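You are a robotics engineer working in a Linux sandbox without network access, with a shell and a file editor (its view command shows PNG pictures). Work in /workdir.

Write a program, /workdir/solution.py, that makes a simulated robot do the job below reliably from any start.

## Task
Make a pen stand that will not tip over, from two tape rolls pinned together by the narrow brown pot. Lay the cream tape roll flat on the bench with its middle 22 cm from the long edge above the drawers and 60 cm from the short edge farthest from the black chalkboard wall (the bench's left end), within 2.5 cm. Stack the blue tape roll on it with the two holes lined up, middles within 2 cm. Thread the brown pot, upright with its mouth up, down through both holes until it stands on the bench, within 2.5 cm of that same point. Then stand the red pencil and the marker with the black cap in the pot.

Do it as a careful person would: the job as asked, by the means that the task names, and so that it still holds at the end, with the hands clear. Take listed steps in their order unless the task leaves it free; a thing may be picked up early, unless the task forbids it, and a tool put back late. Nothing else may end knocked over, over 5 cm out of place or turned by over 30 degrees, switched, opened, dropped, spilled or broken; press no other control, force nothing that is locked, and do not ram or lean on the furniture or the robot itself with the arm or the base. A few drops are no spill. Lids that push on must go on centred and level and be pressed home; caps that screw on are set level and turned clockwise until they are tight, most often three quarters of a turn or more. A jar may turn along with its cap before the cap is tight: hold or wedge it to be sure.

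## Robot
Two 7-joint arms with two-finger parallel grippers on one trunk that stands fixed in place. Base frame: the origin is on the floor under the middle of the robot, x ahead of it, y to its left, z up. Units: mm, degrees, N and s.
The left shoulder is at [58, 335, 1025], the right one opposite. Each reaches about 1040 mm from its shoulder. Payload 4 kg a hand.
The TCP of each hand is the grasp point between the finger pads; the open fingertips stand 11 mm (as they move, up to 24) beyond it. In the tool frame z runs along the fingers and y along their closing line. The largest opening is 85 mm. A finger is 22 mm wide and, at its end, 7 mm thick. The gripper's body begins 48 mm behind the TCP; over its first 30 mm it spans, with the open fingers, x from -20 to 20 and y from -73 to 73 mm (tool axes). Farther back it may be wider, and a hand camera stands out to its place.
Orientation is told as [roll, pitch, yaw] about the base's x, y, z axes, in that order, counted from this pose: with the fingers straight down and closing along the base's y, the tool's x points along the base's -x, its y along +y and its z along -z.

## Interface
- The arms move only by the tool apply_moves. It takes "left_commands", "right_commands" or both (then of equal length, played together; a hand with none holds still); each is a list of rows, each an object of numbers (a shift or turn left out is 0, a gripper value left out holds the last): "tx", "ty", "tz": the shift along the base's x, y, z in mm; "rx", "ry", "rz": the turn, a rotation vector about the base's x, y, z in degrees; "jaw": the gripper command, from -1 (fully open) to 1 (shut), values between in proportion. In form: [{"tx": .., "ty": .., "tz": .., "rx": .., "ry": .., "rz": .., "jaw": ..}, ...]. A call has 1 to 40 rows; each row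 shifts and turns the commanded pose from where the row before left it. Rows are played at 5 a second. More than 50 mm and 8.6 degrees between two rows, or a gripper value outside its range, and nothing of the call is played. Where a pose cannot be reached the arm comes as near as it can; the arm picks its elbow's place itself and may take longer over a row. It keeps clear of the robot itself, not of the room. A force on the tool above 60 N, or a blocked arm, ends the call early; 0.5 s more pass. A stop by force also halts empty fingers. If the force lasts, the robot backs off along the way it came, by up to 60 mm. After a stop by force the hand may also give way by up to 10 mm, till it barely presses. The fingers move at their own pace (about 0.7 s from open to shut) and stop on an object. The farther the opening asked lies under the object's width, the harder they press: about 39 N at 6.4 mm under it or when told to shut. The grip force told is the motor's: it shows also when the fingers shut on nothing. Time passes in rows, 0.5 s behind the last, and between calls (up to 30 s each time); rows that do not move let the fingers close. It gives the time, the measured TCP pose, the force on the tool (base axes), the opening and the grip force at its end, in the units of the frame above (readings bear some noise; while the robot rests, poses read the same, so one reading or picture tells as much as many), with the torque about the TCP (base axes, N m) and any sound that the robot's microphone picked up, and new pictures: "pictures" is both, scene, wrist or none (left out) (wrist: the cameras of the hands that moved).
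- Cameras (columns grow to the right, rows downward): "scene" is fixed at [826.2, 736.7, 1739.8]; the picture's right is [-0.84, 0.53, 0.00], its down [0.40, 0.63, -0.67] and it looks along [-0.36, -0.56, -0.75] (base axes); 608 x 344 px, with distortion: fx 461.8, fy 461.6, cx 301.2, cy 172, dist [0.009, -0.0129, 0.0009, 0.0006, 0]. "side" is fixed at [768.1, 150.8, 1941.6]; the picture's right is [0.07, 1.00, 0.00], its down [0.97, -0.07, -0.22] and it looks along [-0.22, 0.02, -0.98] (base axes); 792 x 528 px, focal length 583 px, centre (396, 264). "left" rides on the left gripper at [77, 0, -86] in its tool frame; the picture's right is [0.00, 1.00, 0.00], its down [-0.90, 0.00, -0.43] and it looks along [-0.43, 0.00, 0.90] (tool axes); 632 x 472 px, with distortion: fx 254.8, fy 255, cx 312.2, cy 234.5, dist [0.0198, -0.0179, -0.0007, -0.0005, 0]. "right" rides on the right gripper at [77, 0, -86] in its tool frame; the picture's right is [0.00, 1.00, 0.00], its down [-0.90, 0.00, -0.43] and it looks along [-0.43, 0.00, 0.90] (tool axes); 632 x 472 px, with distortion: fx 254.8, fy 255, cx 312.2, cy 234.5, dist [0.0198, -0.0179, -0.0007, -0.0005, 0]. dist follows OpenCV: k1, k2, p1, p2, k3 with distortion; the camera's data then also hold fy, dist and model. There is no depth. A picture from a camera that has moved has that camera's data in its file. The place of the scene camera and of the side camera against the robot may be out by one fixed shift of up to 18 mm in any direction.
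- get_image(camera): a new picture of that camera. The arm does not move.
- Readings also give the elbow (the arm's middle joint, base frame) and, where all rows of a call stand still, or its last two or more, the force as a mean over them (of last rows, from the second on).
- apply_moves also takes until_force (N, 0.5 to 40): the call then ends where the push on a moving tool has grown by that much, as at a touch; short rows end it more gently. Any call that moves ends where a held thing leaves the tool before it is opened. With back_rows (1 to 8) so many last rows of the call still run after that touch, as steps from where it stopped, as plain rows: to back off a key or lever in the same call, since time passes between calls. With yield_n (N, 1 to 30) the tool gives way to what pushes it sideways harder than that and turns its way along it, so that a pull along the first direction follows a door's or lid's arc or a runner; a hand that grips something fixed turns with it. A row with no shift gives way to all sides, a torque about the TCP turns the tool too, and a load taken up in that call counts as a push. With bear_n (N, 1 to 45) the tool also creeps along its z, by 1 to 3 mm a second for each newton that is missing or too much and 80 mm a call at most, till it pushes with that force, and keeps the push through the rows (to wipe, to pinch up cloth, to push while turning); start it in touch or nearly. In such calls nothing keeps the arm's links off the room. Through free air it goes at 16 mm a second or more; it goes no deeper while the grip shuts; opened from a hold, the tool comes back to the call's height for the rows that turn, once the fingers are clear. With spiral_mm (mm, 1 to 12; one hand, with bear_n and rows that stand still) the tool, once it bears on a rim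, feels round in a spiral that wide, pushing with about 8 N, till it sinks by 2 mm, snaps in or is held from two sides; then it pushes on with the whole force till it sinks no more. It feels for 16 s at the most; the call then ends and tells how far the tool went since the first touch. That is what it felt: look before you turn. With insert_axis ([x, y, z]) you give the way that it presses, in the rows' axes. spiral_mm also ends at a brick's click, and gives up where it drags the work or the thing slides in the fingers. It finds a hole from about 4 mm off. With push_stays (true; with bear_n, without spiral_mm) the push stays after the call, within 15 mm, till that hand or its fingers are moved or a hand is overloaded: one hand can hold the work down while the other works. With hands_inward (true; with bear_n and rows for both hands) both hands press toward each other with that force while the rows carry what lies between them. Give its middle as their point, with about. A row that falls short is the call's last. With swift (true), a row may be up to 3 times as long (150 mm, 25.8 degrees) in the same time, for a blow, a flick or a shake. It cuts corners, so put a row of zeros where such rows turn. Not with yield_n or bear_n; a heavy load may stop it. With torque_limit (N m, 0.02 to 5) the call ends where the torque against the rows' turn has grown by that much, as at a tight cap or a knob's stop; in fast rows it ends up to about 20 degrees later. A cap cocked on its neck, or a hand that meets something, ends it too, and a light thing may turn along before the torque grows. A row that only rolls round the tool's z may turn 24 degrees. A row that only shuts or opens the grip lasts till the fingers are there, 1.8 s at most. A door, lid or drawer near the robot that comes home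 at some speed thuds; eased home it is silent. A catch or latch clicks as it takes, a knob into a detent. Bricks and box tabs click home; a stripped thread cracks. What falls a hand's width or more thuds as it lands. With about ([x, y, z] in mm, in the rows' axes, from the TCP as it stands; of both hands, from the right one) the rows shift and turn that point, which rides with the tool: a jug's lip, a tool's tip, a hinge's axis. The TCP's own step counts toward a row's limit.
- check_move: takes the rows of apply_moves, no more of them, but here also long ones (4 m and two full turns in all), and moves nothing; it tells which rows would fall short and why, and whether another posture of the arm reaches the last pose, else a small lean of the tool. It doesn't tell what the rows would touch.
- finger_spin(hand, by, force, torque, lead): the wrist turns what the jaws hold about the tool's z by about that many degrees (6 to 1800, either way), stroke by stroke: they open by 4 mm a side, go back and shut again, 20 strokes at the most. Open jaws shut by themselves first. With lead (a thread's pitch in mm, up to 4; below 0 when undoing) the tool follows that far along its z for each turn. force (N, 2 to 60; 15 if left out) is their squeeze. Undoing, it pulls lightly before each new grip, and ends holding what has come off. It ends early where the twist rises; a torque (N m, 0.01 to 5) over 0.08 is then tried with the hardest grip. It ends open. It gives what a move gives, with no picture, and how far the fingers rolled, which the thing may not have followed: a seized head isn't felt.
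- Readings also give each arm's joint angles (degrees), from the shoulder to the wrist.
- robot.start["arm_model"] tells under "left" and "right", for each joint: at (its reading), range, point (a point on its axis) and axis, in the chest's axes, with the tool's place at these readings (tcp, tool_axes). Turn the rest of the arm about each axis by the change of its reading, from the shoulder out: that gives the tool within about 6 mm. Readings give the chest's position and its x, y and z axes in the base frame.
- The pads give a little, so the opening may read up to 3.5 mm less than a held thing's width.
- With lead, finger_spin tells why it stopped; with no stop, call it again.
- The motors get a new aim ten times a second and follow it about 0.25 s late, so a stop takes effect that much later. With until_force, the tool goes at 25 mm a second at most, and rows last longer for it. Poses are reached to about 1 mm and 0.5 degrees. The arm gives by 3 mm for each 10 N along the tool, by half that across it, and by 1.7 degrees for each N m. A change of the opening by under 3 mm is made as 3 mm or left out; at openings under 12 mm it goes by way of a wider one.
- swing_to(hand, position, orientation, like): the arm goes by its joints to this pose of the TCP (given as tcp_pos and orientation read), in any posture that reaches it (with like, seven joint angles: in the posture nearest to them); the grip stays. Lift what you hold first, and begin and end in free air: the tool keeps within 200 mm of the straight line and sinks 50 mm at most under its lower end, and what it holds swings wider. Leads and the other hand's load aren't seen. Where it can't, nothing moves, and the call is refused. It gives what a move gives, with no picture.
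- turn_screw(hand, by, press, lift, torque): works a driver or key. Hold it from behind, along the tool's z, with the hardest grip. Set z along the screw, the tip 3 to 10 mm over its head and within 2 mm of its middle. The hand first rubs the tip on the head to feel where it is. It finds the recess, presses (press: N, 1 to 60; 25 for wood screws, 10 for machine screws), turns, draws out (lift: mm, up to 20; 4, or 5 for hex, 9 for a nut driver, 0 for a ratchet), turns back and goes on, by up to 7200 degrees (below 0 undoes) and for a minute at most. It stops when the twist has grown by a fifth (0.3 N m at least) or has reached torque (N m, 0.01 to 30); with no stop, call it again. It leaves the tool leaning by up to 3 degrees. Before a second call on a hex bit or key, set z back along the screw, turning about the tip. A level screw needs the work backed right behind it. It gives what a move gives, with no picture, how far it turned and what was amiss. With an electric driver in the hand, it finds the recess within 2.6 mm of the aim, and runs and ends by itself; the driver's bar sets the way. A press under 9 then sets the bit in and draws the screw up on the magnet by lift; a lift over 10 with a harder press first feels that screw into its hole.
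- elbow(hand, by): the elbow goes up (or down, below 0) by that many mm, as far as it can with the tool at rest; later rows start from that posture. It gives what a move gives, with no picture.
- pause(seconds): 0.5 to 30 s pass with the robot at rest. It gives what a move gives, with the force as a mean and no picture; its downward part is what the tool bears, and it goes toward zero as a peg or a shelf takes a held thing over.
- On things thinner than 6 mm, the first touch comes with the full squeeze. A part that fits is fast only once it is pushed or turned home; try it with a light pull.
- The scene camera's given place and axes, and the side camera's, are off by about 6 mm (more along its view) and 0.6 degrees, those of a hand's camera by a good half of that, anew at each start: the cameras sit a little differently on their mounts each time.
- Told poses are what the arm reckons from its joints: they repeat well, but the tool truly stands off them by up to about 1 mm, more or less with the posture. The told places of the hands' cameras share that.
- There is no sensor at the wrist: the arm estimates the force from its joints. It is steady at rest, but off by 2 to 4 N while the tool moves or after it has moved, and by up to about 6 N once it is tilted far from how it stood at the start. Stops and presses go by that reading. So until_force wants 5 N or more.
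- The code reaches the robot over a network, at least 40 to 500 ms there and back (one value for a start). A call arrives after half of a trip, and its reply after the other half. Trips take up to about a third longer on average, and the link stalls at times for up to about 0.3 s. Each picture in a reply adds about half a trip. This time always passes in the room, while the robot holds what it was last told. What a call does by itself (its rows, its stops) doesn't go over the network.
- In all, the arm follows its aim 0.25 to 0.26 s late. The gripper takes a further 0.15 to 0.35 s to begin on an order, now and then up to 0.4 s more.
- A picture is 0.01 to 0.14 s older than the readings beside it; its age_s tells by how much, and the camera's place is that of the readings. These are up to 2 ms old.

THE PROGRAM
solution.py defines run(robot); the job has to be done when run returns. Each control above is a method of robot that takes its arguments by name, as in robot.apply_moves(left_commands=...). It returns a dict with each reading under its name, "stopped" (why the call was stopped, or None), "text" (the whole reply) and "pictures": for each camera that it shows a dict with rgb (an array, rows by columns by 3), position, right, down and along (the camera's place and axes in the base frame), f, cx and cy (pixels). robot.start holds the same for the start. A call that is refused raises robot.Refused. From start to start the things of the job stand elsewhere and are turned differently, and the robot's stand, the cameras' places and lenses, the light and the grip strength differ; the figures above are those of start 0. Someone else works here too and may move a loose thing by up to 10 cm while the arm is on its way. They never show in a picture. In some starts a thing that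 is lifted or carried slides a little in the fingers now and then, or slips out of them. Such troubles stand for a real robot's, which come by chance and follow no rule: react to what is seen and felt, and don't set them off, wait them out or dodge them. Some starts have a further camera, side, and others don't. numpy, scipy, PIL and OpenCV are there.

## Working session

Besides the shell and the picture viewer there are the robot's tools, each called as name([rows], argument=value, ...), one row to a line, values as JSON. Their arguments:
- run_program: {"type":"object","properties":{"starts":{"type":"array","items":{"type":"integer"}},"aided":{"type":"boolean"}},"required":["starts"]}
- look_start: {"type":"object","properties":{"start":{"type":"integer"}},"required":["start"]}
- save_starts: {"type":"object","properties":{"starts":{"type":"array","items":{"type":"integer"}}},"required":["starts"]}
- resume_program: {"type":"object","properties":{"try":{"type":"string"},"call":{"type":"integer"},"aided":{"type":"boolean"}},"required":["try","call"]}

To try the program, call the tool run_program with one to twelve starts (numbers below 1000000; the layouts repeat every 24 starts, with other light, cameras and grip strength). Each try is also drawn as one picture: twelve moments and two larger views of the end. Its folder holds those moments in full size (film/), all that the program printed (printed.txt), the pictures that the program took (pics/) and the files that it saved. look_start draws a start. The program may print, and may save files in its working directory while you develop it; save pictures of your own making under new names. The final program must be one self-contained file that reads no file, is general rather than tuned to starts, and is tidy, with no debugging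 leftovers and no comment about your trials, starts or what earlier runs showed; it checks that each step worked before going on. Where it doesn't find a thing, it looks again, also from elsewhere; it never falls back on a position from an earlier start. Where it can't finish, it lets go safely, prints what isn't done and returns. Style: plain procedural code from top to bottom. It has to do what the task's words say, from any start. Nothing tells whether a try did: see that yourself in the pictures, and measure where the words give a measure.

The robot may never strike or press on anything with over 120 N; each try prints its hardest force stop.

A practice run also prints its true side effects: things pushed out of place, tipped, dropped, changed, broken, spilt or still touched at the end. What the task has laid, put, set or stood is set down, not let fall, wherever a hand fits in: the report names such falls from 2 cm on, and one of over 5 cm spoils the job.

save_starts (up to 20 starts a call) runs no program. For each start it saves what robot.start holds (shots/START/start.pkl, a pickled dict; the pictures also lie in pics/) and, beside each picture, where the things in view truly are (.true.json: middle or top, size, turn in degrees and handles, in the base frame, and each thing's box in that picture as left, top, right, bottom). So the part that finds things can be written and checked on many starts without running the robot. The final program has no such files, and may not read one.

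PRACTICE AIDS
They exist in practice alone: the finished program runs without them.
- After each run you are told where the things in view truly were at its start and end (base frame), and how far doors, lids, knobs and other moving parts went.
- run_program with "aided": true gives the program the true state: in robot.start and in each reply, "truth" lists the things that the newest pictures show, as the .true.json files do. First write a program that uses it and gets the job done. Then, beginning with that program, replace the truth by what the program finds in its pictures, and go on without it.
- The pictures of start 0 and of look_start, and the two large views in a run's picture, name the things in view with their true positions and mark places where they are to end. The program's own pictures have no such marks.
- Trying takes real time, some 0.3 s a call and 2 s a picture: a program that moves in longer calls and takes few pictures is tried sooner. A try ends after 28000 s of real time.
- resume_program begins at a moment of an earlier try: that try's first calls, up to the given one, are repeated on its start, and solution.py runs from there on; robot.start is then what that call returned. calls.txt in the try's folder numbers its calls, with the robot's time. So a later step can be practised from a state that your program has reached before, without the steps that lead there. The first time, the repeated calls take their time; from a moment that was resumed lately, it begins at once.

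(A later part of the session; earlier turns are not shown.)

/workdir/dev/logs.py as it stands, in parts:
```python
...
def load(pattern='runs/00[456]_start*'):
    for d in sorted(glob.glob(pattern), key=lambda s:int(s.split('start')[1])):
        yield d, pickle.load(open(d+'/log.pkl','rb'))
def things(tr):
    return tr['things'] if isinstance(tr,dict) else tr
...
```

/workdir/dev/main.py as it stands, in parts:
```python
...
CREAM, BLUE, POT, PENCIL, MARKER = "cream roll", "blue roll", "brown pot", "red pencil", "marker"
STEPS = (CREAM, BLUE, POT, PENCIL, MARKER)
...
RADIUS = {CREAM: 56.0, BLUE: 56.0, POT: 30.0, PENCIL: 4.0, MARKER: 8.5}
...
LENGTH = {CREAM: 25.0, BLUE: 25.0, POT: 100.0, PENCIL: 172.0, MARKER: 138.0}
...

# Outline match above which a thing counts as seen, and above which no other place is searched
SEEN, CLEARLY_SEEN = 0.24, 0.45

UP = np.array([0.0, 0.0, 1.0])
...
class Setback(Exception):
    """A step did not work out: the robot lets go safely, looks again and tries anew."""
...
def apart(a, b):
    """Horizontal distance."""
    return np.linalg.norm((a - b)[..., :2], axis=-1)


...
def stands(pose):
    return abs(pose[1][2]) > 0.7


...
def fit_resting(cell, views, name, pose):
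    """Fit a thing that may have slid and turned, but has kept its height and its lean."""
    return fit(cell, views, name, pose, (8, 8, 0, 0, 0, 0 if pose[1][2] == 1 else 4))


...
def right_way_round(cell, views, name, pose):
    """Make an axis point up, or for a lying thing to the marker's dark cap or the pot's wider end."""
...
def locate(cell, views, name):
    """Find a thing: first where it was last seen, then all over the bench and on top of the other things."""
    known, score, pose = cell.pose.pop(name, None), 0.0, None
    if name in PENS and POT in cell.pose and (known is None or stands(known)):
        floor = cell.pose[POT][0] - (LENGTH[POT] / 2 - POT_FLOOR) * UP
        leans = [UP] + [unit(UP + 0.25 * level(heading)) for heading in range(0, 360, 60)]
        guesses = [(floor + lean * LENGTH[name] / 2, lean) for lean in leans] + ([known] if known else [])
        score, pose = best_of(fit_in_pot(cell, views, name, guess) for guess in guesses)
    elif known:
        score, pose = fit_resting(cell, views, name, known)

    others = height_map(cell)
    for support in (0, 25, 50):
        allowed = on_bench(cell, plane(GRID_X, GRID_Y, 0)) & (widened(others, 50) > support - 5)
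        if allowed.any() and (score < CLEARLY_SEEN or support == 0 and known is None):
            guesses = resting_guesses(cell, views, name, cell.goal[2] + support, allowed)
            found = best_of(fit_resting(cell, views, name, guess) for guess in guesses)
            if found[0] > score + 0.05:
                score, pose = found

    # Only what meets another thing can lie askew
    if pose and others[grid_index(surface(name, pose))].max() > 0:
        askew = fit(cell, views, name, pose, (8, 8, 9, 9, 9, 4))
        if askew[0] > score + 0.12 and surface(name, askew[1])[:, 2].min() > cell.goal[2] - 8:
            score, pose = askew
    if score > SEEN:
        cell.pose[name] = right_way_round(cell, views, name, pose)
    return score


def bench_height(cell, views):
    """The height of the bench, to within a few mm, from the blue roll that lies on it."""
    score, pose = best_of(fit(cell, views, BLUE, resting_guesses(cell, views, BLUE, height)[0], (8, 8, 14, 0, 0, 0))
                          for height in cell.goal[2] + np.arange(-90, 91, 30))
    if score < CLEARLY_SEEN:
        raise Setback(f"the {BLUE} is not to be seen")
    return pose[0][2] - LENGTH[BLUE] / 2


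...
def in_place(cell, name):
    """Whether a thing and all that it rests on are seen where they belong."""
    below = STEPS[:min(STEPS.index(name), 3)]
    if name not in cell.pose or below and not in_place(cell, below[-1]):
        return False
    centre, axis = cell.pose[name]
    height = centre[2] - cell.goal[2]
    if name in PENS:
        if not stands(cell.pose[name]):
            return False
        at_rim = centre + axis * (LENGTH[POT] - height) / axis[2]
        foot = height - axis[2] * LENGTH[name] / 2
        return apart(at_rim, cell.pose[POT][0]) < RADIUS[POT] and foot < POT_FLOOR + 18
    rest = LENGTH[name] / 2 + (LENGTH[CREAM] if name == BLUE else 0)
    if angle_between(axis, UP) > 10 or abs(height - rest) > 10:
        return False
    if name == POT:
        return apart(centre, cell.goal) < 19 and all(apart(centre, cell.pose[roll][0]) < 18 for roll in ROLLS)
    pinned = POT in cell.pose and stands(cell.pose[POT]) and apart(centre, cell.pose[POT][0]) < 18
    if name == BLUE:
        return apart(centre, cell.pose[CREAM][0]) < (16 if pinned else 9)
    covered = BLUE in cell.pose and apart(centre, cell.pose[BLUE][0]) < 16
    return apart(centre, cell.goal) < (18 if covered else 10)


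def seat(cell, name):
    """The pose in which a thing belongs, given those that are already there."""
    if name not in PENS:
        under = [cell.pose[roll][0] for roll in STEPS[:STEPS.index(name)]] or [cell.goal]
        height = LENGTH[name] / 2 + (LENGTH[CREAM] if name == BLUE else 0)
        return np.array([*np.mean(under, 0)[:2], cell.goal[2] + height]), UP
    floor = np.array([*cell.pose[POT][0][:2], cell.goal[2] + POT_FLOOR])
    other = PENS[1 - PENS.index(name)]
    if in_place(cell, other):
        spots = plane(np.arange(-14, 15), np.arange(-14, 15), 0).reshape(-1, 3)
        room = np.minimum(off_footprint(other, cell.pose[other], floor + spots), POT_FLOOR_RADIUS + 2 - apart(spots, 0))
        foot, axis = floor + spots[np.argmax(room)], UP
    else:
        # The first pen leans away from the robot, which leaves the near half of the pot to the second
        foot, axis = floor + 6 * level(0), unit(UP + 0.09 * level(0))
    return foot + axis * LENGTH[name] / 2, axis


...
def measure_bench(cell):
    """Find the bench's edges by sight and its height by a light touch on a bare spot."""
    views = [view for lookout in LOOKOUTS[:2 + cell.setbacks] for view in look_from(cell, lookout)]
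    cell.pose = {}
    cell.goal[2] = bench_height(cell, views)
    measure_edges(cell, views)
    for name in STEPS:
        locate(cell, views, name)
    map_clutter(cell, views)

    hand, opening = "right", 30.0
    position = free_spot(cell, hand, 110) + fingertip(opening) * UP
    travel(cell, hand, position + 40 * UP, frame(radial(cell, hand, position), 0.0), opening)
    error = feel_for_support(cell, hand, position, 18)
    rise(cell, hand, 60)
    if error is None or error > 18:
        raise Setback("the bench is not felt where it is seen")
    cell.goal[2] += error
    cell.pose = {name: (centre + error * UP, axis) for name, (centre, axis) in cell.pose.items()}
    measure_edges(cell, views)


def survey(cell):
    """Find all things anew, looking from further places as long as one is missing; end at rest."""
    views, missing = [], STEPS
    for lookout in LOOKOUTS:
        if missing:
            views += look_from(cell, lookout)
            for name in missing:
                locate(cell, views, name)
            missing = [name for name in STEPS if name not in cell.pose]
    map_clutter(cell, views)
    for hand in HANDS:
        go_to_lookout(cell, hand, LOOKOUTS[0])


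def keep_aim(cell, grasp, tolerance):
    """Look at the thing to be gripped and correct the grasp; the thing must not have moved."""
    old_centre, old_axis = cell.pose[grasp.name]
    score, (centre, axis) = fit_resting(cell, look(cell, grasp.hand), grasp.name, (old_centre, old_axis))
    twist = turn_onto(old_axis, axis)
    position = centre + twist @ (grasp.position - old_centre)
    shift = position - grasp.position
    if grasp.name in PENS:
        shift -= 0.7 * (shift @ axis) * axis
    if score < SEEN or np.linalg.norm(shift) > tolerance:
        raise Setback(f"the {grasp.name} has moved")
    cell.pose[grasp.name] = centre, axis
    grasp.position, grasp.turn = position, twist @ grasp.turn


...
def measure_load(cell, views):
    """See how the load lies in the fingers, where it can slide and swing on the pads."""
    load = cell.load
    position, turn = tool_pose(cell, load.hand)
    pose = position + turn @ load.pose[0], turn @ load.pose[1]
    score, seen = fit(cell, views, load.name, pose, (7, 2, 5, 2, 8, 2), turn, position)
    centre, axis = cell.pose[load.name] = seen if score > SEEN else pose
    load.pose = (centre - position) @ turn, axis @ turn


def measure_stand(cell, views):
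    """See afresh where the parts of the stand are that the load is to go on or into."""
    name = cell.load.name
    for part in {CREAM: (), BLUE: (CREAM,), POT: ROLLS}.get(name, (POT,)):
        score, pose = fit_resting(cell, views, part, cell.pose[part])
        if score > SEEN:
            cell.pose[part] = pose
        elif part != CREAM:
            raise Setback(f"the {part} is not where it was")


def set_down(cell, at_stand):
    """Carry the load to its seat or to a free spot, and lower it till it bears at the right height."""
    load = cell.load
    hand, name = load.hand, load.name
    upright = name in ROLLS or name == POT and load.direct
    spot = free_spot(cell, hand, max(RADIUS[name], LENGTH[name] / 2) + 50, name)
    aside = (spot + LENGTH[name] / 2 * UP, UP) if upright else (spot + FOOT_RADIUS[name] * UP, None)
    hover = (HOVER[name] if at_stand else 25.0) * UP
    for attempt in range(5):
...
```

View /workdir/dev/m1.png

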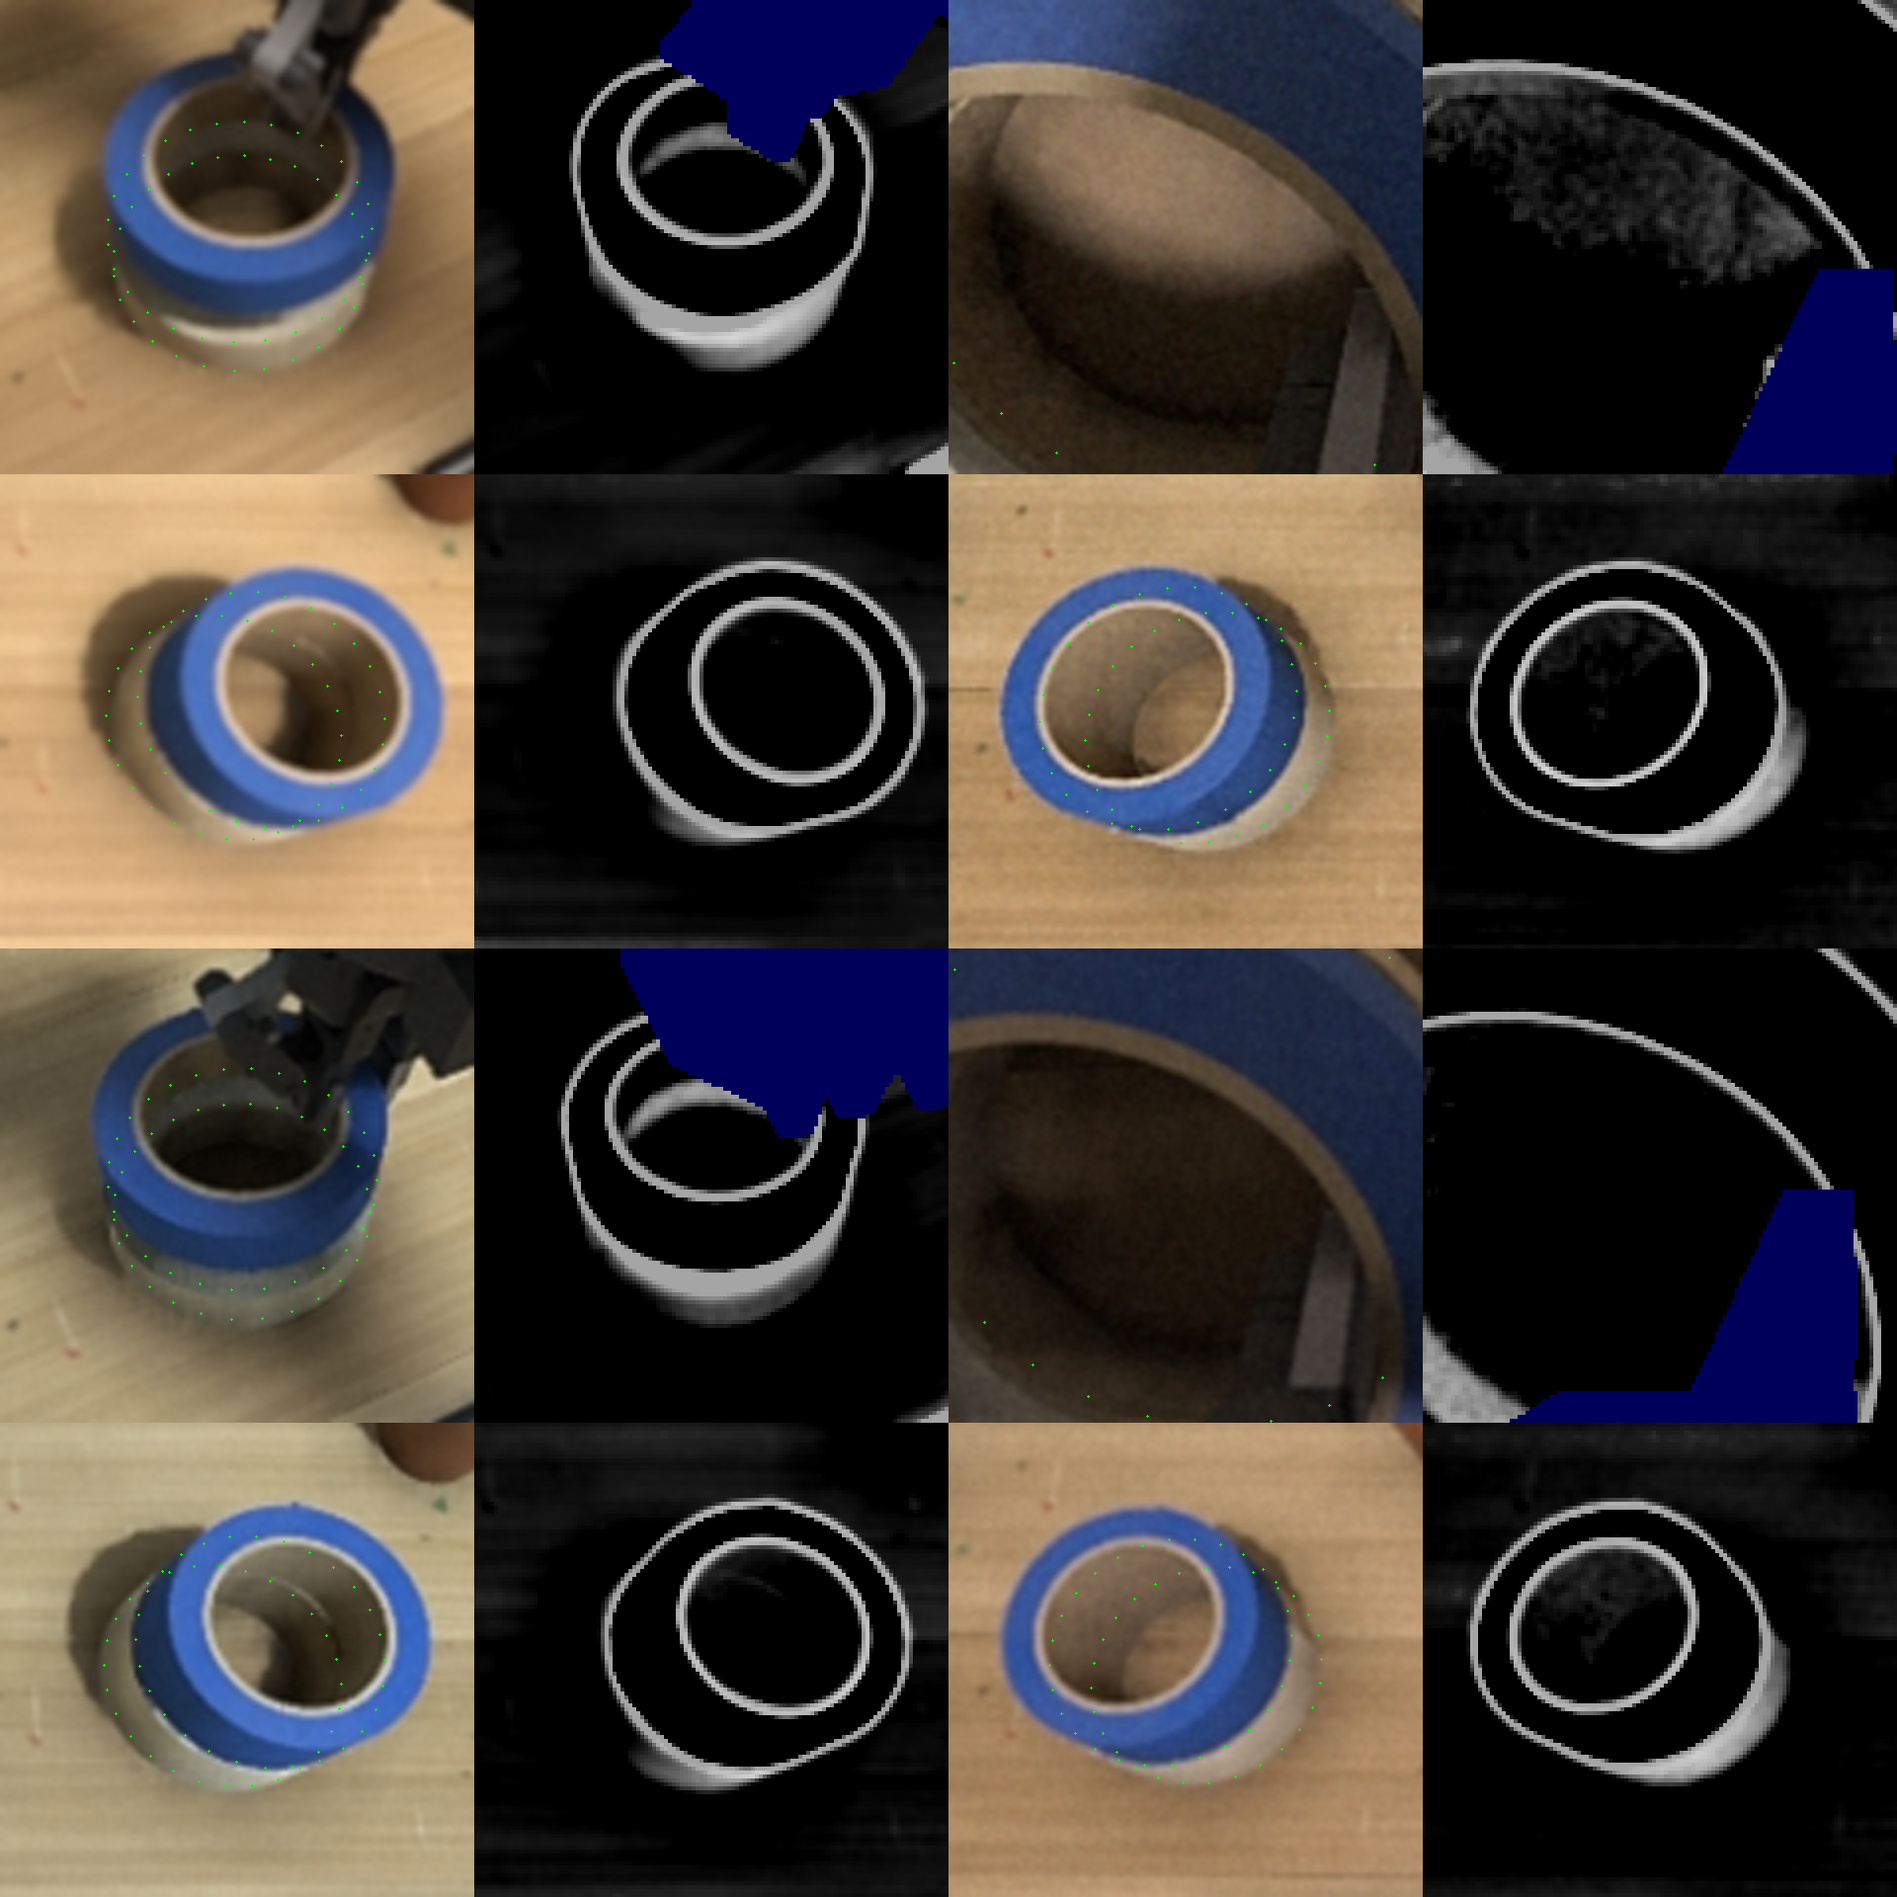

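```bash
cd /workdir; python3 - <<'E'
s=open('dev/main.py').read()
s=s.replace('''# Outline match above which a thing counts as seen, and above which no other place is searched
SEEN, CLEARLY_SEEN = 0.24, 0.45
''','''# Outline match above which a thing counts as seen; at 1.4 times as much, no other place is searched
SEEN = {CREAM: 0.35, BLUE: 0.45, POT: 0.35, PENCIL: 0.26, MARKER: 0.3}
''')
s=s.replace("(score < CLEARLY_SEEN or support","(score < 1.4 * SEEN[name] or support")
s=s.replace("""    if score > SEEN:
        cell.pose[name] = right_way_round(cell, views, name, pose)
    return score
""","""    if score > SEEN[name]:
        cell.pose[name] = right_way_round(cell, views, name, pose)
    return score


def locate_all(cell, views, names):
    \"\"\"Find things. The blue roll hides the cream one when it lies on it, and shows that by its height.\"\"\"
    for name in sorted(names, key=lambda name: name != BLUE):
        blue = cell.pose.get(BLUE)
        if name == CREAM and blue and blue[0][2] > cell.goal[2] + LENGTH[CREAM] + 5 and blue[1][2] > 0.98:
            if CREAM not in cell.pose or apart(blue[0], cell.pose[CREAM][0]) > RADIUS[CREAM]:
                cell.pose[CREAM] = np.array([*blue[0][:2], cell.goal[2] + LENGTH[CREAM] / 2]), UP
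        else:
            locate(cell, views, name)
""")
s=s.replace("if score < CLEARLY_SEEN:\n        raise","if score < SEEN[BLUE]:\n        raise")
s=s.replace("""    for name in STEPS:
        locate(cell, views, name)
    map_clutter""","""    locate_all(cell, views, STEPS)
    map_clutter""")
s=s.replace("""            for name in missing:
                locate(cell, views, name)
""","""            locate_all(cell, views, missing)
""")
s=s.replace("if score < SEEN or np","if score < 0.8 * SEEN[grasp.name] or np")
s=s.replace("seen if score > SEEN else pose","seen if score > SEEN[load.name] else pose")
a=s.index('def measure_stand'); b=s.index('def set_down')
s=s[:a]+'''def measure_stand(cell, views):
    """See afresh where the part of the stand is that the load is to go on or into."""
    part = {BLUE: CREAM, POT: BLUE, PENCIL: POT, MARKER: POT}.get(cell.load.name)
    if part:
        score, pose = fit_resting(cell, views, part, cell.pose[part])
        if score > 0.6 * SEEN[part]:
            cell.pose[part] = pose
        elif part != CREAM:
            raise Setback(f"the {part} is not where it was")


'''+s[b:]
a=s.index('    pinned = POT in cell.pose'); b=s.index('def seat')
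s=s[:a]+'''    cream, blue = cell.pose[CREAM][0], cell.pose.get(BLUE, (cell.goal,))[0]
    pinned = POT in cell.pose and stands(cell.pose[POT]) and apart(blue, cell.pose[POT][0]) < 18
    if blue[2] > cream[2] + 8 and apart(blue, cream) < 2 * RADIUS[CREAM]:
        return apart(blue, cream) < (16 if pinned else 10) and apart(cream, cell.goal) < 18
    return name == CREAM and apart(cream, cell.goal) < 10


'''+s[b:]
open('dev/main.py','w').write(s)
E
cat dev/main.py dev/wrap.py > solution.py; (cd /tmp; python3 -c "import sys; sys.path.insert(0,'/workdir'); import solution")
```

```text
(no output)
```

run_program(starts=[17,18], aided=true)

```text
start 17: the program ran to its end; ended at 465 s after 273 calls; force stops 0; side effects: none; picture: runs/009_start17/film.png
truly, at the start (base frame, mm): masking tape middle [704.0, 71.0, 862.0], turned 75.0 degrees; packing bench top [862.0, -320.0, 850.0], turned -90.0 degrees; masking tape middle [666.0, -215.0, 862.0], turned -76.0 degrees; brush pot middle [790.0, -122.0, 900.0], turned 61.0 degrees; pencil middle [504.0, 191.0, 854.0], turned -87.0 degrees; brush pot top [790.0, -122.0, 854.0], turned 61.0 degrees; marker middle [532.0, -86.0, 858.0], turned -90.0 degrees; marker cap middle [532.0, -32.0, 858.0], turned -90.0 degrees
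truly, at the end (base frame, mm): masking tape middle [659.0, 0.0, 862.0], turned 67.0 degrees; packing bench top [862.0, -320.0, 850.0], turned -90.0 degrees; masking tape middle [659.0, -2.0, 887.0], turned -58.0 degrees; brush pot middle [656.0, -1.0, 900.0], turned 74.0 degrees; pencil middle [676.0, 0.0, 938.0], turned -172.0 degrees; brush pot top [656.0, -1.0, 854.0], turned 74.0 degrees; marker middle [532.0, -86.0, 858.0], turned -90.0 degrees
truly, parts that move: middle bench drawer slides from 0 (shut) to 360 (open) mm: 0 at the start, 0 to 0 on the way, 0 at the end; left bench drawer slides from 0 (shut) to 360 (open) mm: 0 at the start, 0 to 0 on the way, 0 at the end; desk fan speed dial turns from 0 (shut) to 120 (open) degrees: 0 at the start, 0 to 0 on the way, 0 at the end
Setback: the marker has moved
Setback: the marker has moved
Setback: the marker has moved
Setback: the marker has moved
Setback: the marker has moved
Setback: the marker has moved
Setback: the marker has moved
Setback: the marker has moved
Setback: the marker has moved
Setback: the marker has moved
Setback: the marker has moved
Setback: the marker has moved
Not in place: marker

start 18: the program ran to its end; ended at 449 s after 245 calls; force stops 0; side effects: none; picture: runs/009_start18/film.png
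truly, at the start (base frame, mm): masking tape middle [721.0, 121.0, 862.0], turned -5.0 degrees; packing bench top [912.0, -320.0, 850.0], turned -90.0 degrees; masking tape middle [679.0, -146.0, 862.0], turned 84.0 degrees; brush pot middle [839.0, -119.0, 900.0], turned 75.0 degrees; pencil middle [530.0, 252.0, 854.0], turned -115.0 degrees; brush pot top [839.0, -119.0, 854.0], turned 75.0 degrees; marker middle [582.0, -86.0, 858.0], turned -90.0 degrees; marker cap middle [582.0, -32.0, 858.0], turned -90.0 degrees
truly, at the end (base frame, mm): masking tape middle [711.0, 1.0, 862.0], turned -15.0 degrees; packing bench top [912.0, -320.0, 850.0], turned -90.0 degrees; masking tape middle [711.0, 1.0, 887.0], turned 64.0 degrees; brush pot middle [714.0, 3.0, 900.0], turned 87.0 degrees; pencil middle [719.0, 17.0, 933.0], turned -84.0 degrees; brush pot top [714.0, 3.0, 854.0], turned 87.0 degrees; marker middle [707.0, 15.0, 919.0], turned 16.0 degrees; marker cap middle [707.0, 15.0, 973.0], turned 16.0 degrees
truly, parts that move: left bench drawer slides from 0 (shut) to 360 (open) mm: 0 at the start, 0 to 0 on the way, 0 at the end; desk fan speed dial turns from 0 (shut) to 120 (open) degrees: 0 at the start, 0 to 0 on the way, 0 at the end; middle bench drawer slides from 0 (shut) to 360 (open) mm: 0 at the start, 0 to 0 on the way, 0 at the end; desk fan vanes turns from 0 (shut) to 180 (open) degrees: 0 at the start, 0 to 0 on the way, 0 at the end
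Setback: the marker has moved
Setback: the marker has moved
Setback: the marker has moved
Setback: the marker has moved
Setback: the marker has moved
Setback: the marker has moved
Setback: the marker has moved
Setback: the marker has moved
Setback: the marker has moved
Setback: the marker has moved
Setback: the marker has moved
Setback: the marker has moved
Not in place: marker
```

```bash
cd /workdir; wc -l dev/main.py dev/wrap.py; sed -n 1,420p dev/main.py
```

```text
 1019 dev/main.py
   59 dev/wrap.py
 1078 total
"""Build a pen stand from two tape rolls and a pot, then stand a pencil and a marker in it.

The robot looks with both hand cameras, does the first step that is not yet done, and looks again.
Every thing of the job is a cylinder; its pose is a pair (centre, axis) in the base frame.
Lengths are in mm, angles in degrees, forces in N.
"""
from itertools import product
from types import SimpleNamespace

import cv2
import numpy as np
from scipy import ndimage
from scipy.spatial.transform import Rotation

# The job
FROM_FRONT_EDGE, FROM_LEFT_END = 220.0, 600.0
CREAM, BLUE, POT, PENCIL, MARKER = "cream roll", "blue roll", "brown pot", "red pencil", "marker"
STEPS = (CREAM, BLUE, POT, PENCIL, MARKER)
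ROLLS, PENS = (CREAM, BLUE), (PENCIL, MARKER)
MAX_ROUNDS, MAX_SETBACKS = 26, 12

# The things; an axis points from the foot to the pot's mouth or the marker's cap
RADIUS = {CREAM: 56.0, BLUE: 56.0, POT: 30.0, PENCIL: 4.0, MARKER: 8.5}
FOOT_RADIUS = {**RADIUS, POT: 25.3}
LENGTH = {CREAM: 25.0, BLUE: 25.0, POT: 100.0, PENCIL: 172.0, MARKER: 138.0}
COLOURED_LENGTH = {**LENGTH, PENCIL: 136.0}
HOLE_RADIUS, TAPE_INNER_RADIUS = 38.0, 41.0
POT_FLOOR, POT_FLOOR_RADIUS = 4.0, 22.5
GRIP_WIDTH = {CREAM: 19.0, BLUE: 19.0, POT: 57.0, PENCIL: 7.5, MARKER: 16.0}

# The robot
HANDS = ("left", "right")
SIDE = {"left": 1, "right": -1}
OTHER = {"left": "right", "right": "left"}
SHOULDER_AHEAD, SHOULDER_ASIDE = 58.0, 335.0
UPPER_ARM, FOREARM, WRIST_TO_TCP = 421.0, 314.0, 309.5
FULL_OPENING = 85.0
EASY_POSTURE = [0.0, -10.0, 0.0, 100.0, 0.0, 55.0, 0.0]

# Places to look from, as (ahead, outward, up) from the shoulder and the tool's tilt; the first is the rest pose
LOOKOUTS = ((430, 0, 165, 35), (490, -110, 150, 22), (560, -60, 190, 50), (400, 130, 200, 35))

# Distances from a grasp at which the hand stops to look, and heights above its seat at which a load does
FAR_OFF, NEAR_BY = 110.0, 50.0
HOVER = {CREAM: 20.0, BLUE: 20.0, POT: 68.0, PENCIL: 118.0, MARKER: 114.0}

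# Outline match above which a thing counts as seen; at 1.4 times as much, no other place is searched
SEEN = {CREAM: 0.35, BLUE: 0.45, POT: 0.35, PENCIL: 0.26, MARKER: 0.3}

UP = np.array([0.0, 0.0, 1.0])
GRID = 4.0
GRID_X, GRID_Y = np.arange(240.0, 1240.0, GRID), np.arange(-800.0, 800.0, GRID)


class Setback(Exception):
    """A step did not work out: the robot lets go safely, looks again and tries anew."""


# ---------------------------------------------------------------- geometry

def unit(v):
    return v / np.maximum(np.linalg.norm(v, axis=-1, keepdims=True), 1e-9)


def level(heading):
    """The horizontal unit vector with this heading."""
    return np.array([np.cos(np.radians(heading)), np.sin(np.radians(heading)), 0.0])


def bearing(v):
    return np.degrees(np.arctan2(v[..., 1], v[..., 0]))


def wrap(angle):
    return (angle + 180.0) % 360.0 - 180.0


def apart(a, b):
    """Horizontal distance."""
    return np.linalg.norm((a - b)[..., :2], axis=-1)


def angle_between(a, b):
    return np.degrees(np.arccos(np.clip(a @ b, -1.0, 1.0)))


def ramp(x, low, high):
    return np.clip((x - low) / (high - low), 0.0, 1.0)


def turn_onto(a, b):
    """The smallest rotation that takes direction a to direction b."""
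    return Rotation.from_rotvec(unit(np.cross(a, b)) * np.radians(angle_between(a, b))).as_matrix()


def plane(xs, ys, height):
    return np.stack(np.meshgrid(xs, ys, [height], indexing="ij"), -1)[:, :, 0]


def frame(heading, tilt, bank=0.0):
    """Tool axes as columns: fingers down, camera toward the heading, then banked and tilted up that way."""
    euler = np.stack([heading, bank + 0 * tilt, -tilt], -1)
    return Rotation.from_euler("ZXY", euler, degrees=True).as_matrix() * [1, -1, -1]


def attitude(turn):
    """Heading, tilt and bank of tool axes."""
    heading, bank, pitch = Rotation.from_matrix(turn * [1, -1, -1]).as_euler("ZXY", degrees=True)
    return heading, -pitch, bank


def tool_pose(cell, hand):
    turn = Rotation.from_euler("xyz", cell.now[hand + "_orientation"], degrees=True).as_matrix()
    return np.array(cell.now[hand + "_tcp_pos"], float), turn * [-1, 1, -1]


def jaw_width(cell, hand):
    return float(np.clip(cell.now[hand + "_gripper_width"], 0.0, FULL_OPENING))


def fingertip(opening):
    """How far the fingertips stand beyond the TCP."""
    return np.sqrt(57.0 ** 2 - (opening / 2 - 6.3) ** 2) - 33.0


def hand_parts(opening):
    """Corners of blocks that enclose fingers, palm, wrist, plug and camera, in the tool frame."""
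    def section(xs, ys, z):
        return [(x, y, z) for x in xs for y in ys]

    half, tip = opening / 2, fingertip(opening)
    parts = []
    for s in (1, -1):
        parts.append(section((-11, 11), (s * half, s * (half + 7)), tip)
                     + section((-11, 11), (s * half, s * (half + 12)), tip - 38))
        parts.append(section((-14, 14), (s * (half - 3), s * (half + 24)), tip - 42)
                     + section((-20, 20), (s * 3, s * 73), -75))
    parts.append(section((-20, 20), (-35, 35), -48) + section((-38, 38), (-42, 42), -78))
    parts.append(section((-38, 38), (-42, 42), -78) + section((-47, 47), (-47, 47), -WRIST_TO_TCP))
    parts.append(section((-68, -35), (-22, 22), -98) + section((-68, -35), (-22, 22), -140))
    parts.append(section((55, 100), (-24, 24), -78) + section((35, 100), (-45, 45), -200))
    return np.array(parts, float)


def hand_points(opening):
    """Points that fill the hand, in the tool frame."""
    clouds = []
    for block in hand_parts(opening).reshape(-1, 2, 2, 2, 3):
        for direction in range(3):
            a, b = np.split(block, 2, direction)
            shares = np.linspace(0, 1, int(np.linalg.norm(b - a, axis=-1).max() / 12) + 2)
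            block = np.concatenate([a + share * (b - a) for share in shares], direction)
        clouds.append(block.reshape(-1, 3))
    return np.vstack(clouds)


def surface(name, pose, spacing=3.0):
    """Points that cover a thing."""
    centre, axis = pose
    half, hole = LENGTH[name] / 2, HOLE_RADIUS if name in ROLLS else 0.0
    corners = np.array([(hole, -half), (FOOT_RADIUS[name], -half), (RADIUS[name], half), (hole, half)])
    corners = corners[:3] if name == POT else corners
    profile = np.vstack([np.linspace(a, b, int(np.linalg.norm(b - a) / spacing) + 2)
                         for a, b in zip(corners, corners[1:])])
    ring = np.array([level(a) for a in np.linspace(0, 360, int(2 * np.pi * RADIUS[name] / spacing) + 4)])
    ring = ring @ turn_onto(UP, axis).T
    return (centre + profile[:, 1, None, None] * axis + profile[:, 0, None, None] * ring).reshape(-1, 3)


def stands(pose):
    return abs(pose[1][2]) > 0.7


def off_footprint(name, pose, points):
    """Horizontal distance of points from the ground that a thing covers, negative inside it."""
    centre, axis = pose
    spine = centre + np.linspace(-0.5, 0.5, 40)[:, None] * LENGTH[name] * axis
    return apart(points[..., None, :], spine).min(-1) - RADIUS[name]


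# ---------------------------------------------------------------- pictures

def project(view, points):
    """Pixel coordinates of points; those behind the camera fall far outside the picture."""
    local = (points - view["eye"]) @ view["axes"]
    depth = np.maximum(local[..., 2], 1.0)
    x, y = np.clip(local[..., 0] / depth, -9, 9), np.clip(local[..., 1] / depth, -9, 9)
    k1, k2, p1, p2 = view["dist"][:4]
    r2 = np.minimum(x * x + y * y, 2.6)
    gain = 1 + k1 * r2 + k2 * r2 * r2
    u = x * gain + 2 * p1 * x * y + p2 * (r2 + 2 * x * x)
    v = y * gain + 2 * p2 * x * y + p1 * (r2 + 2 * y * y)
    return np.stack([view["cx"] + view["f"] * u, view["cy"] + view["fy"] * v], -1) - 0.5


def sample(image, pixels):
    """Image values at a two-dimensional array of pixels, NaN outside the image."""
    return cv2.remap(image, pixels.astype(np.float32), None, cv2.INTER_LINEAR,
                     borderMode=cv2.BORDER_CONSTANT, borderValue=(np.nan,) * 3)


def mean_seen(layers):
    """Mean over views that leaves out what a view does not see; NaN where none does."""
    count = np.isfinite(layers).sum(0)
    return np.where(count > 0, np.nansum(layers, 0) / np.maximum(count, 1), np.nan)


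def mount_error(cell, camera, view):
    """The shift of a hand camera, along its own axes, that puts the fingers where they are seen."""
    position, turn = tool_pose(cell, camera)
    half, tip = jaw_width(cell, camera) / 2, fingertip(jaw_width(cell, camera)) - 2.0
    points, normals = [], []
    for s in (1, -1):
        corners = np.array([(11, s * (half + 7), tip - 14), (11, s * (half + 7), tip), (11, s * half, tip),
                            (-11, s * half, tip), (-11, s * half, tip - 28)])
        for a, b in zip(corners, corners[1:]):
            edge = position + np.linspace(a, b, 12)[2:-2] @ turn.T
            along = unit(np.diff(project(view, edge[[0, -1]]), axis=0)[0])
            points += list(edge)
            normals += [1.5 * s * np.array([-along[1], along[0]])] * len(edge)
    warmth = cv2.GaussianBlur(1.5 * view["rgb"][..., 0] - view["rgb"][..., 2], (0, 0), 1.0)
    best = np.zeros(3)
    for step, count in ((1.0, 12), (0.2, 5)):
        shifts = best + step * np.array(list(product(range(-count, count + 1), repeat=3)))
        pixels = project(view, np.array(points) - (shifts @ view["axes"].T)[:, None])
        contrast = sample(warmth, pixels + normals) - sample(warmth, pixels - normals)
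        best = shifts[np.argmax(np.nansum(np.sign(contrast) * np.sqrt(np.abs(contrast)), 1))]
    return best


def make_view(cell, camera, picture):
    """A picture with its corrected camera and its colours relative to the wood, NaN on the hands."""
    axes = np.column_stack([picture[key] for key in ("right", "down", "along")])
    view = {"axes": axes, "eye": np.array(picture["position"], float), "f": picture["f"],
            "fy": picture.get("fy", picture["f"]), "cx": picture["cx"], "cy": picture["cy"],
            "dist": picture.get("dist", np.zeros(5)), "rgb": picture["rgb"].astype(np.float32)}
    if camera not in cell.mount:
        cell.mount[camera] = mount_error(cell, camera, view)
    view["eye"] += axes @ cell.mount[camera]

    hidden = np.zeros(view["rgb"].shape[:2], np.uint8)
    for hand in HANDS:
        position, turn = tool_pose(cell, hand)
        for corners in position + hand_parts(jaw_width(cell, hand))[:5 if hand == camera else None] @ turn.T:
            if ((corners - view["eye"]) @ axes[:, 2]).min() > 5:
                cv2.fillConvexPoly(hidden, cv2.convexHull(project(view, corners).astype(np.int32)), 1)

    logs = np.log(cv2.GaussianBlur(view["rgb"], (0, 0), 0.7) + 4)
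    colour = np.dstack([logs[..., 0] - logs[..., 1], logs[..., 2] - logs[..., 1], logs.mean(2)])
    colour[cv2.dilate(hidden, np.ones((5, 5), np.uint8)) > 0] = np.nan
    around_goal = cell.goal + plane(np.arange(-190, 280, 8), np.arange(-450, 450, 8), 0)
    wood = sample(colour, project(view, around_goal)).reshape(-1, 3)
    wood = wood[wood[:, 0] - wood[:, 1] > 0.15]
    view["colour"] = colour - (np.median(wood, 0) if len(wood) > 50 else np.nanmedian(colour, (0, 1)))
    return view


def look(cell, *hands):
    return [make_view(cell, hand, cell.robot.get_image(camera=hand)["pictures"][hand]) for hand in hands]


def likeness(view, name):
    """Per pixel, from 0 to 1, how well the colour suits a thing."""
    if name not in view:
        red, blue, light = np.moveaxis(view["colour"], 2, 0)
        cool = blue - red
        if name == CREAM:
            value = (0.65 * ramp(cool, 0.06, 0.26) + 0.35 * ramp(light, 0.0, 0.4)) * ramp(cool, 0.85, 0.65)
        elif name == BLUE:
            value = ramp(cool, 0.4, 0.95)
        elif name == POT:
            value = 0.75 * ramp(red, 0.06, 0.24) + 0.25 * ramp(light, -0.3, -1.3) * ramp(cool, 0.7, 0.4)
        elif name == PENCIL:
            value = ramp(red, 0.12, 0.6)
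        else:
            value = ramp(cool, 0.12, 0.38) * ramp(cool, 0.9, 0.7)
        view[name] = np.ascontiguousarray(value, np.float32)
    return view[name]


def depth_image(cell, view, without=None):
    """Per pixel, the distance to the nearest of the things that are known."""
    depth = np.full(view["rgb"].shape[:2], 5000, np.float32)
    for name, pose in cell.pose.items():
        if name != without:
            points = surface(name, pose, 2.0)
            pixels = np.rint(project(view, points)).astype(int)
            inside = ((pixels >= 0) & (pixels < depth.shape[::-1])).all(1)
            distance = np.linalg.norm(points[inside] - view["eye"], axis=1).astype(np.float32)
            np.minimum.at(depth, (pixels[inside, 1], pixels[inside, 0]), distance)
    return cv2.erode(depth, np.ones((4, 4), np.uint8))


# ---------------------------------------------------------------- the bench

def bench_edge(cell, views, outward, offsets, spans):
    """The first straight edge, going outward, at which the wood darkens or ends: its normal and its distance."""
    normals, strengths = [level(outward + skew) for skew in np.arange(-8.0, 8.5, 0.5)], []
    for normal in normals:
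        points = cell.goal + offsets[:, None, None] * normal + spans[:, None] * np.cross(UP, normal)
        red, blue, light = np.moveaxis(mean_seen([sample(v["colour"], project(v, points)) for v in views]), 2, 0)
        wood = light - 2 * np.abs(blue - red)
        drop = np.sort(np.nan_to_num(np.minimum(wood[:-6], wood[1:-5]) - np.maximum(wood[5:-1], wood[6:])), axis=1)
        strengths.append(np.clip(drop[:, len(spans) // 3:len(spans) * 2 // 3], 0, 0.6).mean(1))
    profile = np.max(strengths, 0)
    cell.debug = profile
    if profile.max() < 0.06:
        raise Setback("an edge of the bench is not to be seen")
    first = np.argmax(profile > 0.6 * profile.max())
    peak = first + np.argmax(profile[first:first + 8])
    normal = normals[np.argmax(np.array(strengths)[:, peak])]
    return normal, cell.goal @ normal + offsets[peak + 3]


def measure_edges(cell, views):
    """Find the bench's front edge and its left end, and from them the stand's place."""
    front = bench_edge(cell, views, 180, np.arange(60.0, 380.0, 2.0), np.arange(-450.0, 450.0, 6.0))
    left = bench_edge(cell, views, 90, np.arange(400.0, 800.0, 2.0), np.arange(-160.0, 300.0, 4.0))
    cell.edges = (front, left)
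    cell.goal[:2] = np.linalg.solve([front[0][:2], left[0][:2]],
                                    [front[1] - FROM_FRONT_EDGE, left[1] - FROM_LEFT_END])


def on_bench(cell, points):
    return np.all([points @ normal < distance for normal, distance in cell.edges], 0)


def map_clutter(cell, views):
    """Heights above the bench up to which the views show something that is neither wood nor part of the job."""
    strange = []
    for view in views:
        value = ramp(np.abs(view["colour"][..., :2]).sum(2), 0.15, 0.3)
        value[cv2.erode(depth_image(cell, view), np.ones((5, 5), np.uint8)) < 4000] = np.nan
        strange.append(np.ascontiguousarray(value, np.float32))
    solid = on_bench(cell, plane(GRID_X, GRID_Y, 0))
    cell.clutter = np.zeros(solid.shape)
    for height in range(12, 121, 12):
        points = plane(GRID_X, GRID_Y, cell.goal[2] + height)
        solid &= mean_seen([sample(s, project(view, points)) for view, s in zip(views, strange)]) > 0.7
        cell.clutter[ndimage.binary_opening(solid, np.ones((3, 3)))] = height + 6


def height_map(cell, without=None):
    """Heights above the bench of the things that are known."""
    heights = np.zeros((len(GRID_X), len(GRID_Y)))
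    for name, pose in cell.pose.items():
        if name != without:
            points = surface(name, pose)
            np.maximum.at(heights, grid_index(points), points[:, 2] - cell.goal[2])
    return heights


def grid_index(points):
    return tuple(np.clip(np.rint((points[..., k] - ticks[0]) / GRID).astype(int), 0, len(ticks) - 1)
                 for k, ticks in enumerate((GRID_X, GRID_Y)))


def widened(heights, margin):
    size = 2 * round(margin / GRID) + 1
    return cv2.dilate(heights, cv2.getStructuringElement(cv2.MORPH_ELLIPSE, (size, size)))


def headroom(cell, heights, points):
    """How far the lowest of the points stays above a height map."""
    return (points[..., 2] - cell.goal[2] - heights[grid_index(points)]).min(-1)


def free_spot(cell, hand, room, without=None):
    """A bare place on the bench, within easy reach of a hand and away from the stand's place."""
    ground = plane(GRID_X, GRID_Y, cell.goal[2])
    bare = (height_map(cell, without) + cell.clutter == 0) & on_bench(cell, ground) & (apart(ground, cell.goal) > 75)
    space = GRID * ndimage.distance_transform_edt(bare)
    handy = cell.goal + [-90, 230 * SIDE[hand], 0]
    return ground.reshape(-1, 3)[np.argmax(np.minimum(space, room) - 0.15 * apart(ground, handy))]


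# ---------------------------------------------------------------- finding things

def outline_contrast(view, depth, name, centres, axes, margin):
    """For many poses: the summed contrast across the outline, the length of it that is seen, and its whole length."""
    half = COLOURED_LENGTH[name] / 2
    sight = view["eye"] - centres
    along = (sight * axes).sum(1, keepdims=True)
    facing, across = np.where(along < 0, -1.0, 1.0), sight - along * axes
    tangent = np.arccos(np.minimum(1.0, RADIUS[name] / np.linalg.norm(across, axis=1, keepdims=True)))
    e1 = unit(across)[:, None]
    e2 = np.cross(axes[:, None], e1)
    arc = np.linspace(0, 1, 5 if name in PENS else 24)
    line = np.linspace(-1, 1, 36 if name in PENS else 12)[1:-1]
    sweep = np.where(np.abs(along) > half, 2 * np.pi, 0.0) - 2 * tangent
    angle = np.hstack([tangent * (2 * arc - 1), tangent + 0 * line, tangent + sweep * arc, 0 * line - tangent])
    height = facing * np.concatenate([0 * arc - 1, line, 0 * arc + 1, -line])
    radius = np.interp(height, [-1, 1], [FOOT_RADIUS[name], RADIUS[name]])

    def loop(angles, r, h):
        spoke = np.cos(angles)[..., None] * e1 + np.sin(angles)[..., None] * e2
        return centres[:, None] + h[..., None] * axes[:, None] + np.asarray(r)[..., None] * spoke

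    loops = [(loop(angle, np.maximum(radius - margin, 0.3 * radius), height * (half - margin)),
              loop(angle, radius + margin, height * (half + margin)))]
    if name in ROLLS:
        circle = np.linspace(0, 2 * np.pi, 36, endpoint=False)
        loops.append([loop(circle, TAPE_INNER_RADIUS + s * margin, facing * half) for s in (1, -1)])
    sums = np.zeros((3, len(centres)))
    for inside, outside in loops:
        pixels = project(view, inside), project(view, outside)
        step = sample(likeness(view, name), pixels[0]) - sample(likeness(view, name), pixels[1])
        middle = (pixels[0] + pixels[1]) / 2
        step[sample(depth, middle) < np.linalg.norm(inside - view["eye"], axis=2) - 6] = np.nan
        length = np.minimum(np.linalg.norm(np.roll(middle, 1, 1) - np.roll(middle, -1, 1), axis=2) / 2, 40)
        sums += [np.nansum(step * length, 1), (np.isfinite(step) * length).sum(1), length.sum(1)]
    return sums


def fit(cell, views, name, pose, spread, basis=np.eye(3), pivot=None):
    """The pose near a guess whose outline suits the views best, by the cross-entropy method.

    spread holds the likely shifts along the columns of basis and turns about them; zeros lock them.
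    Returns the match, near 1 for a clear outline and near 0 for none, and the pose.
    """
```

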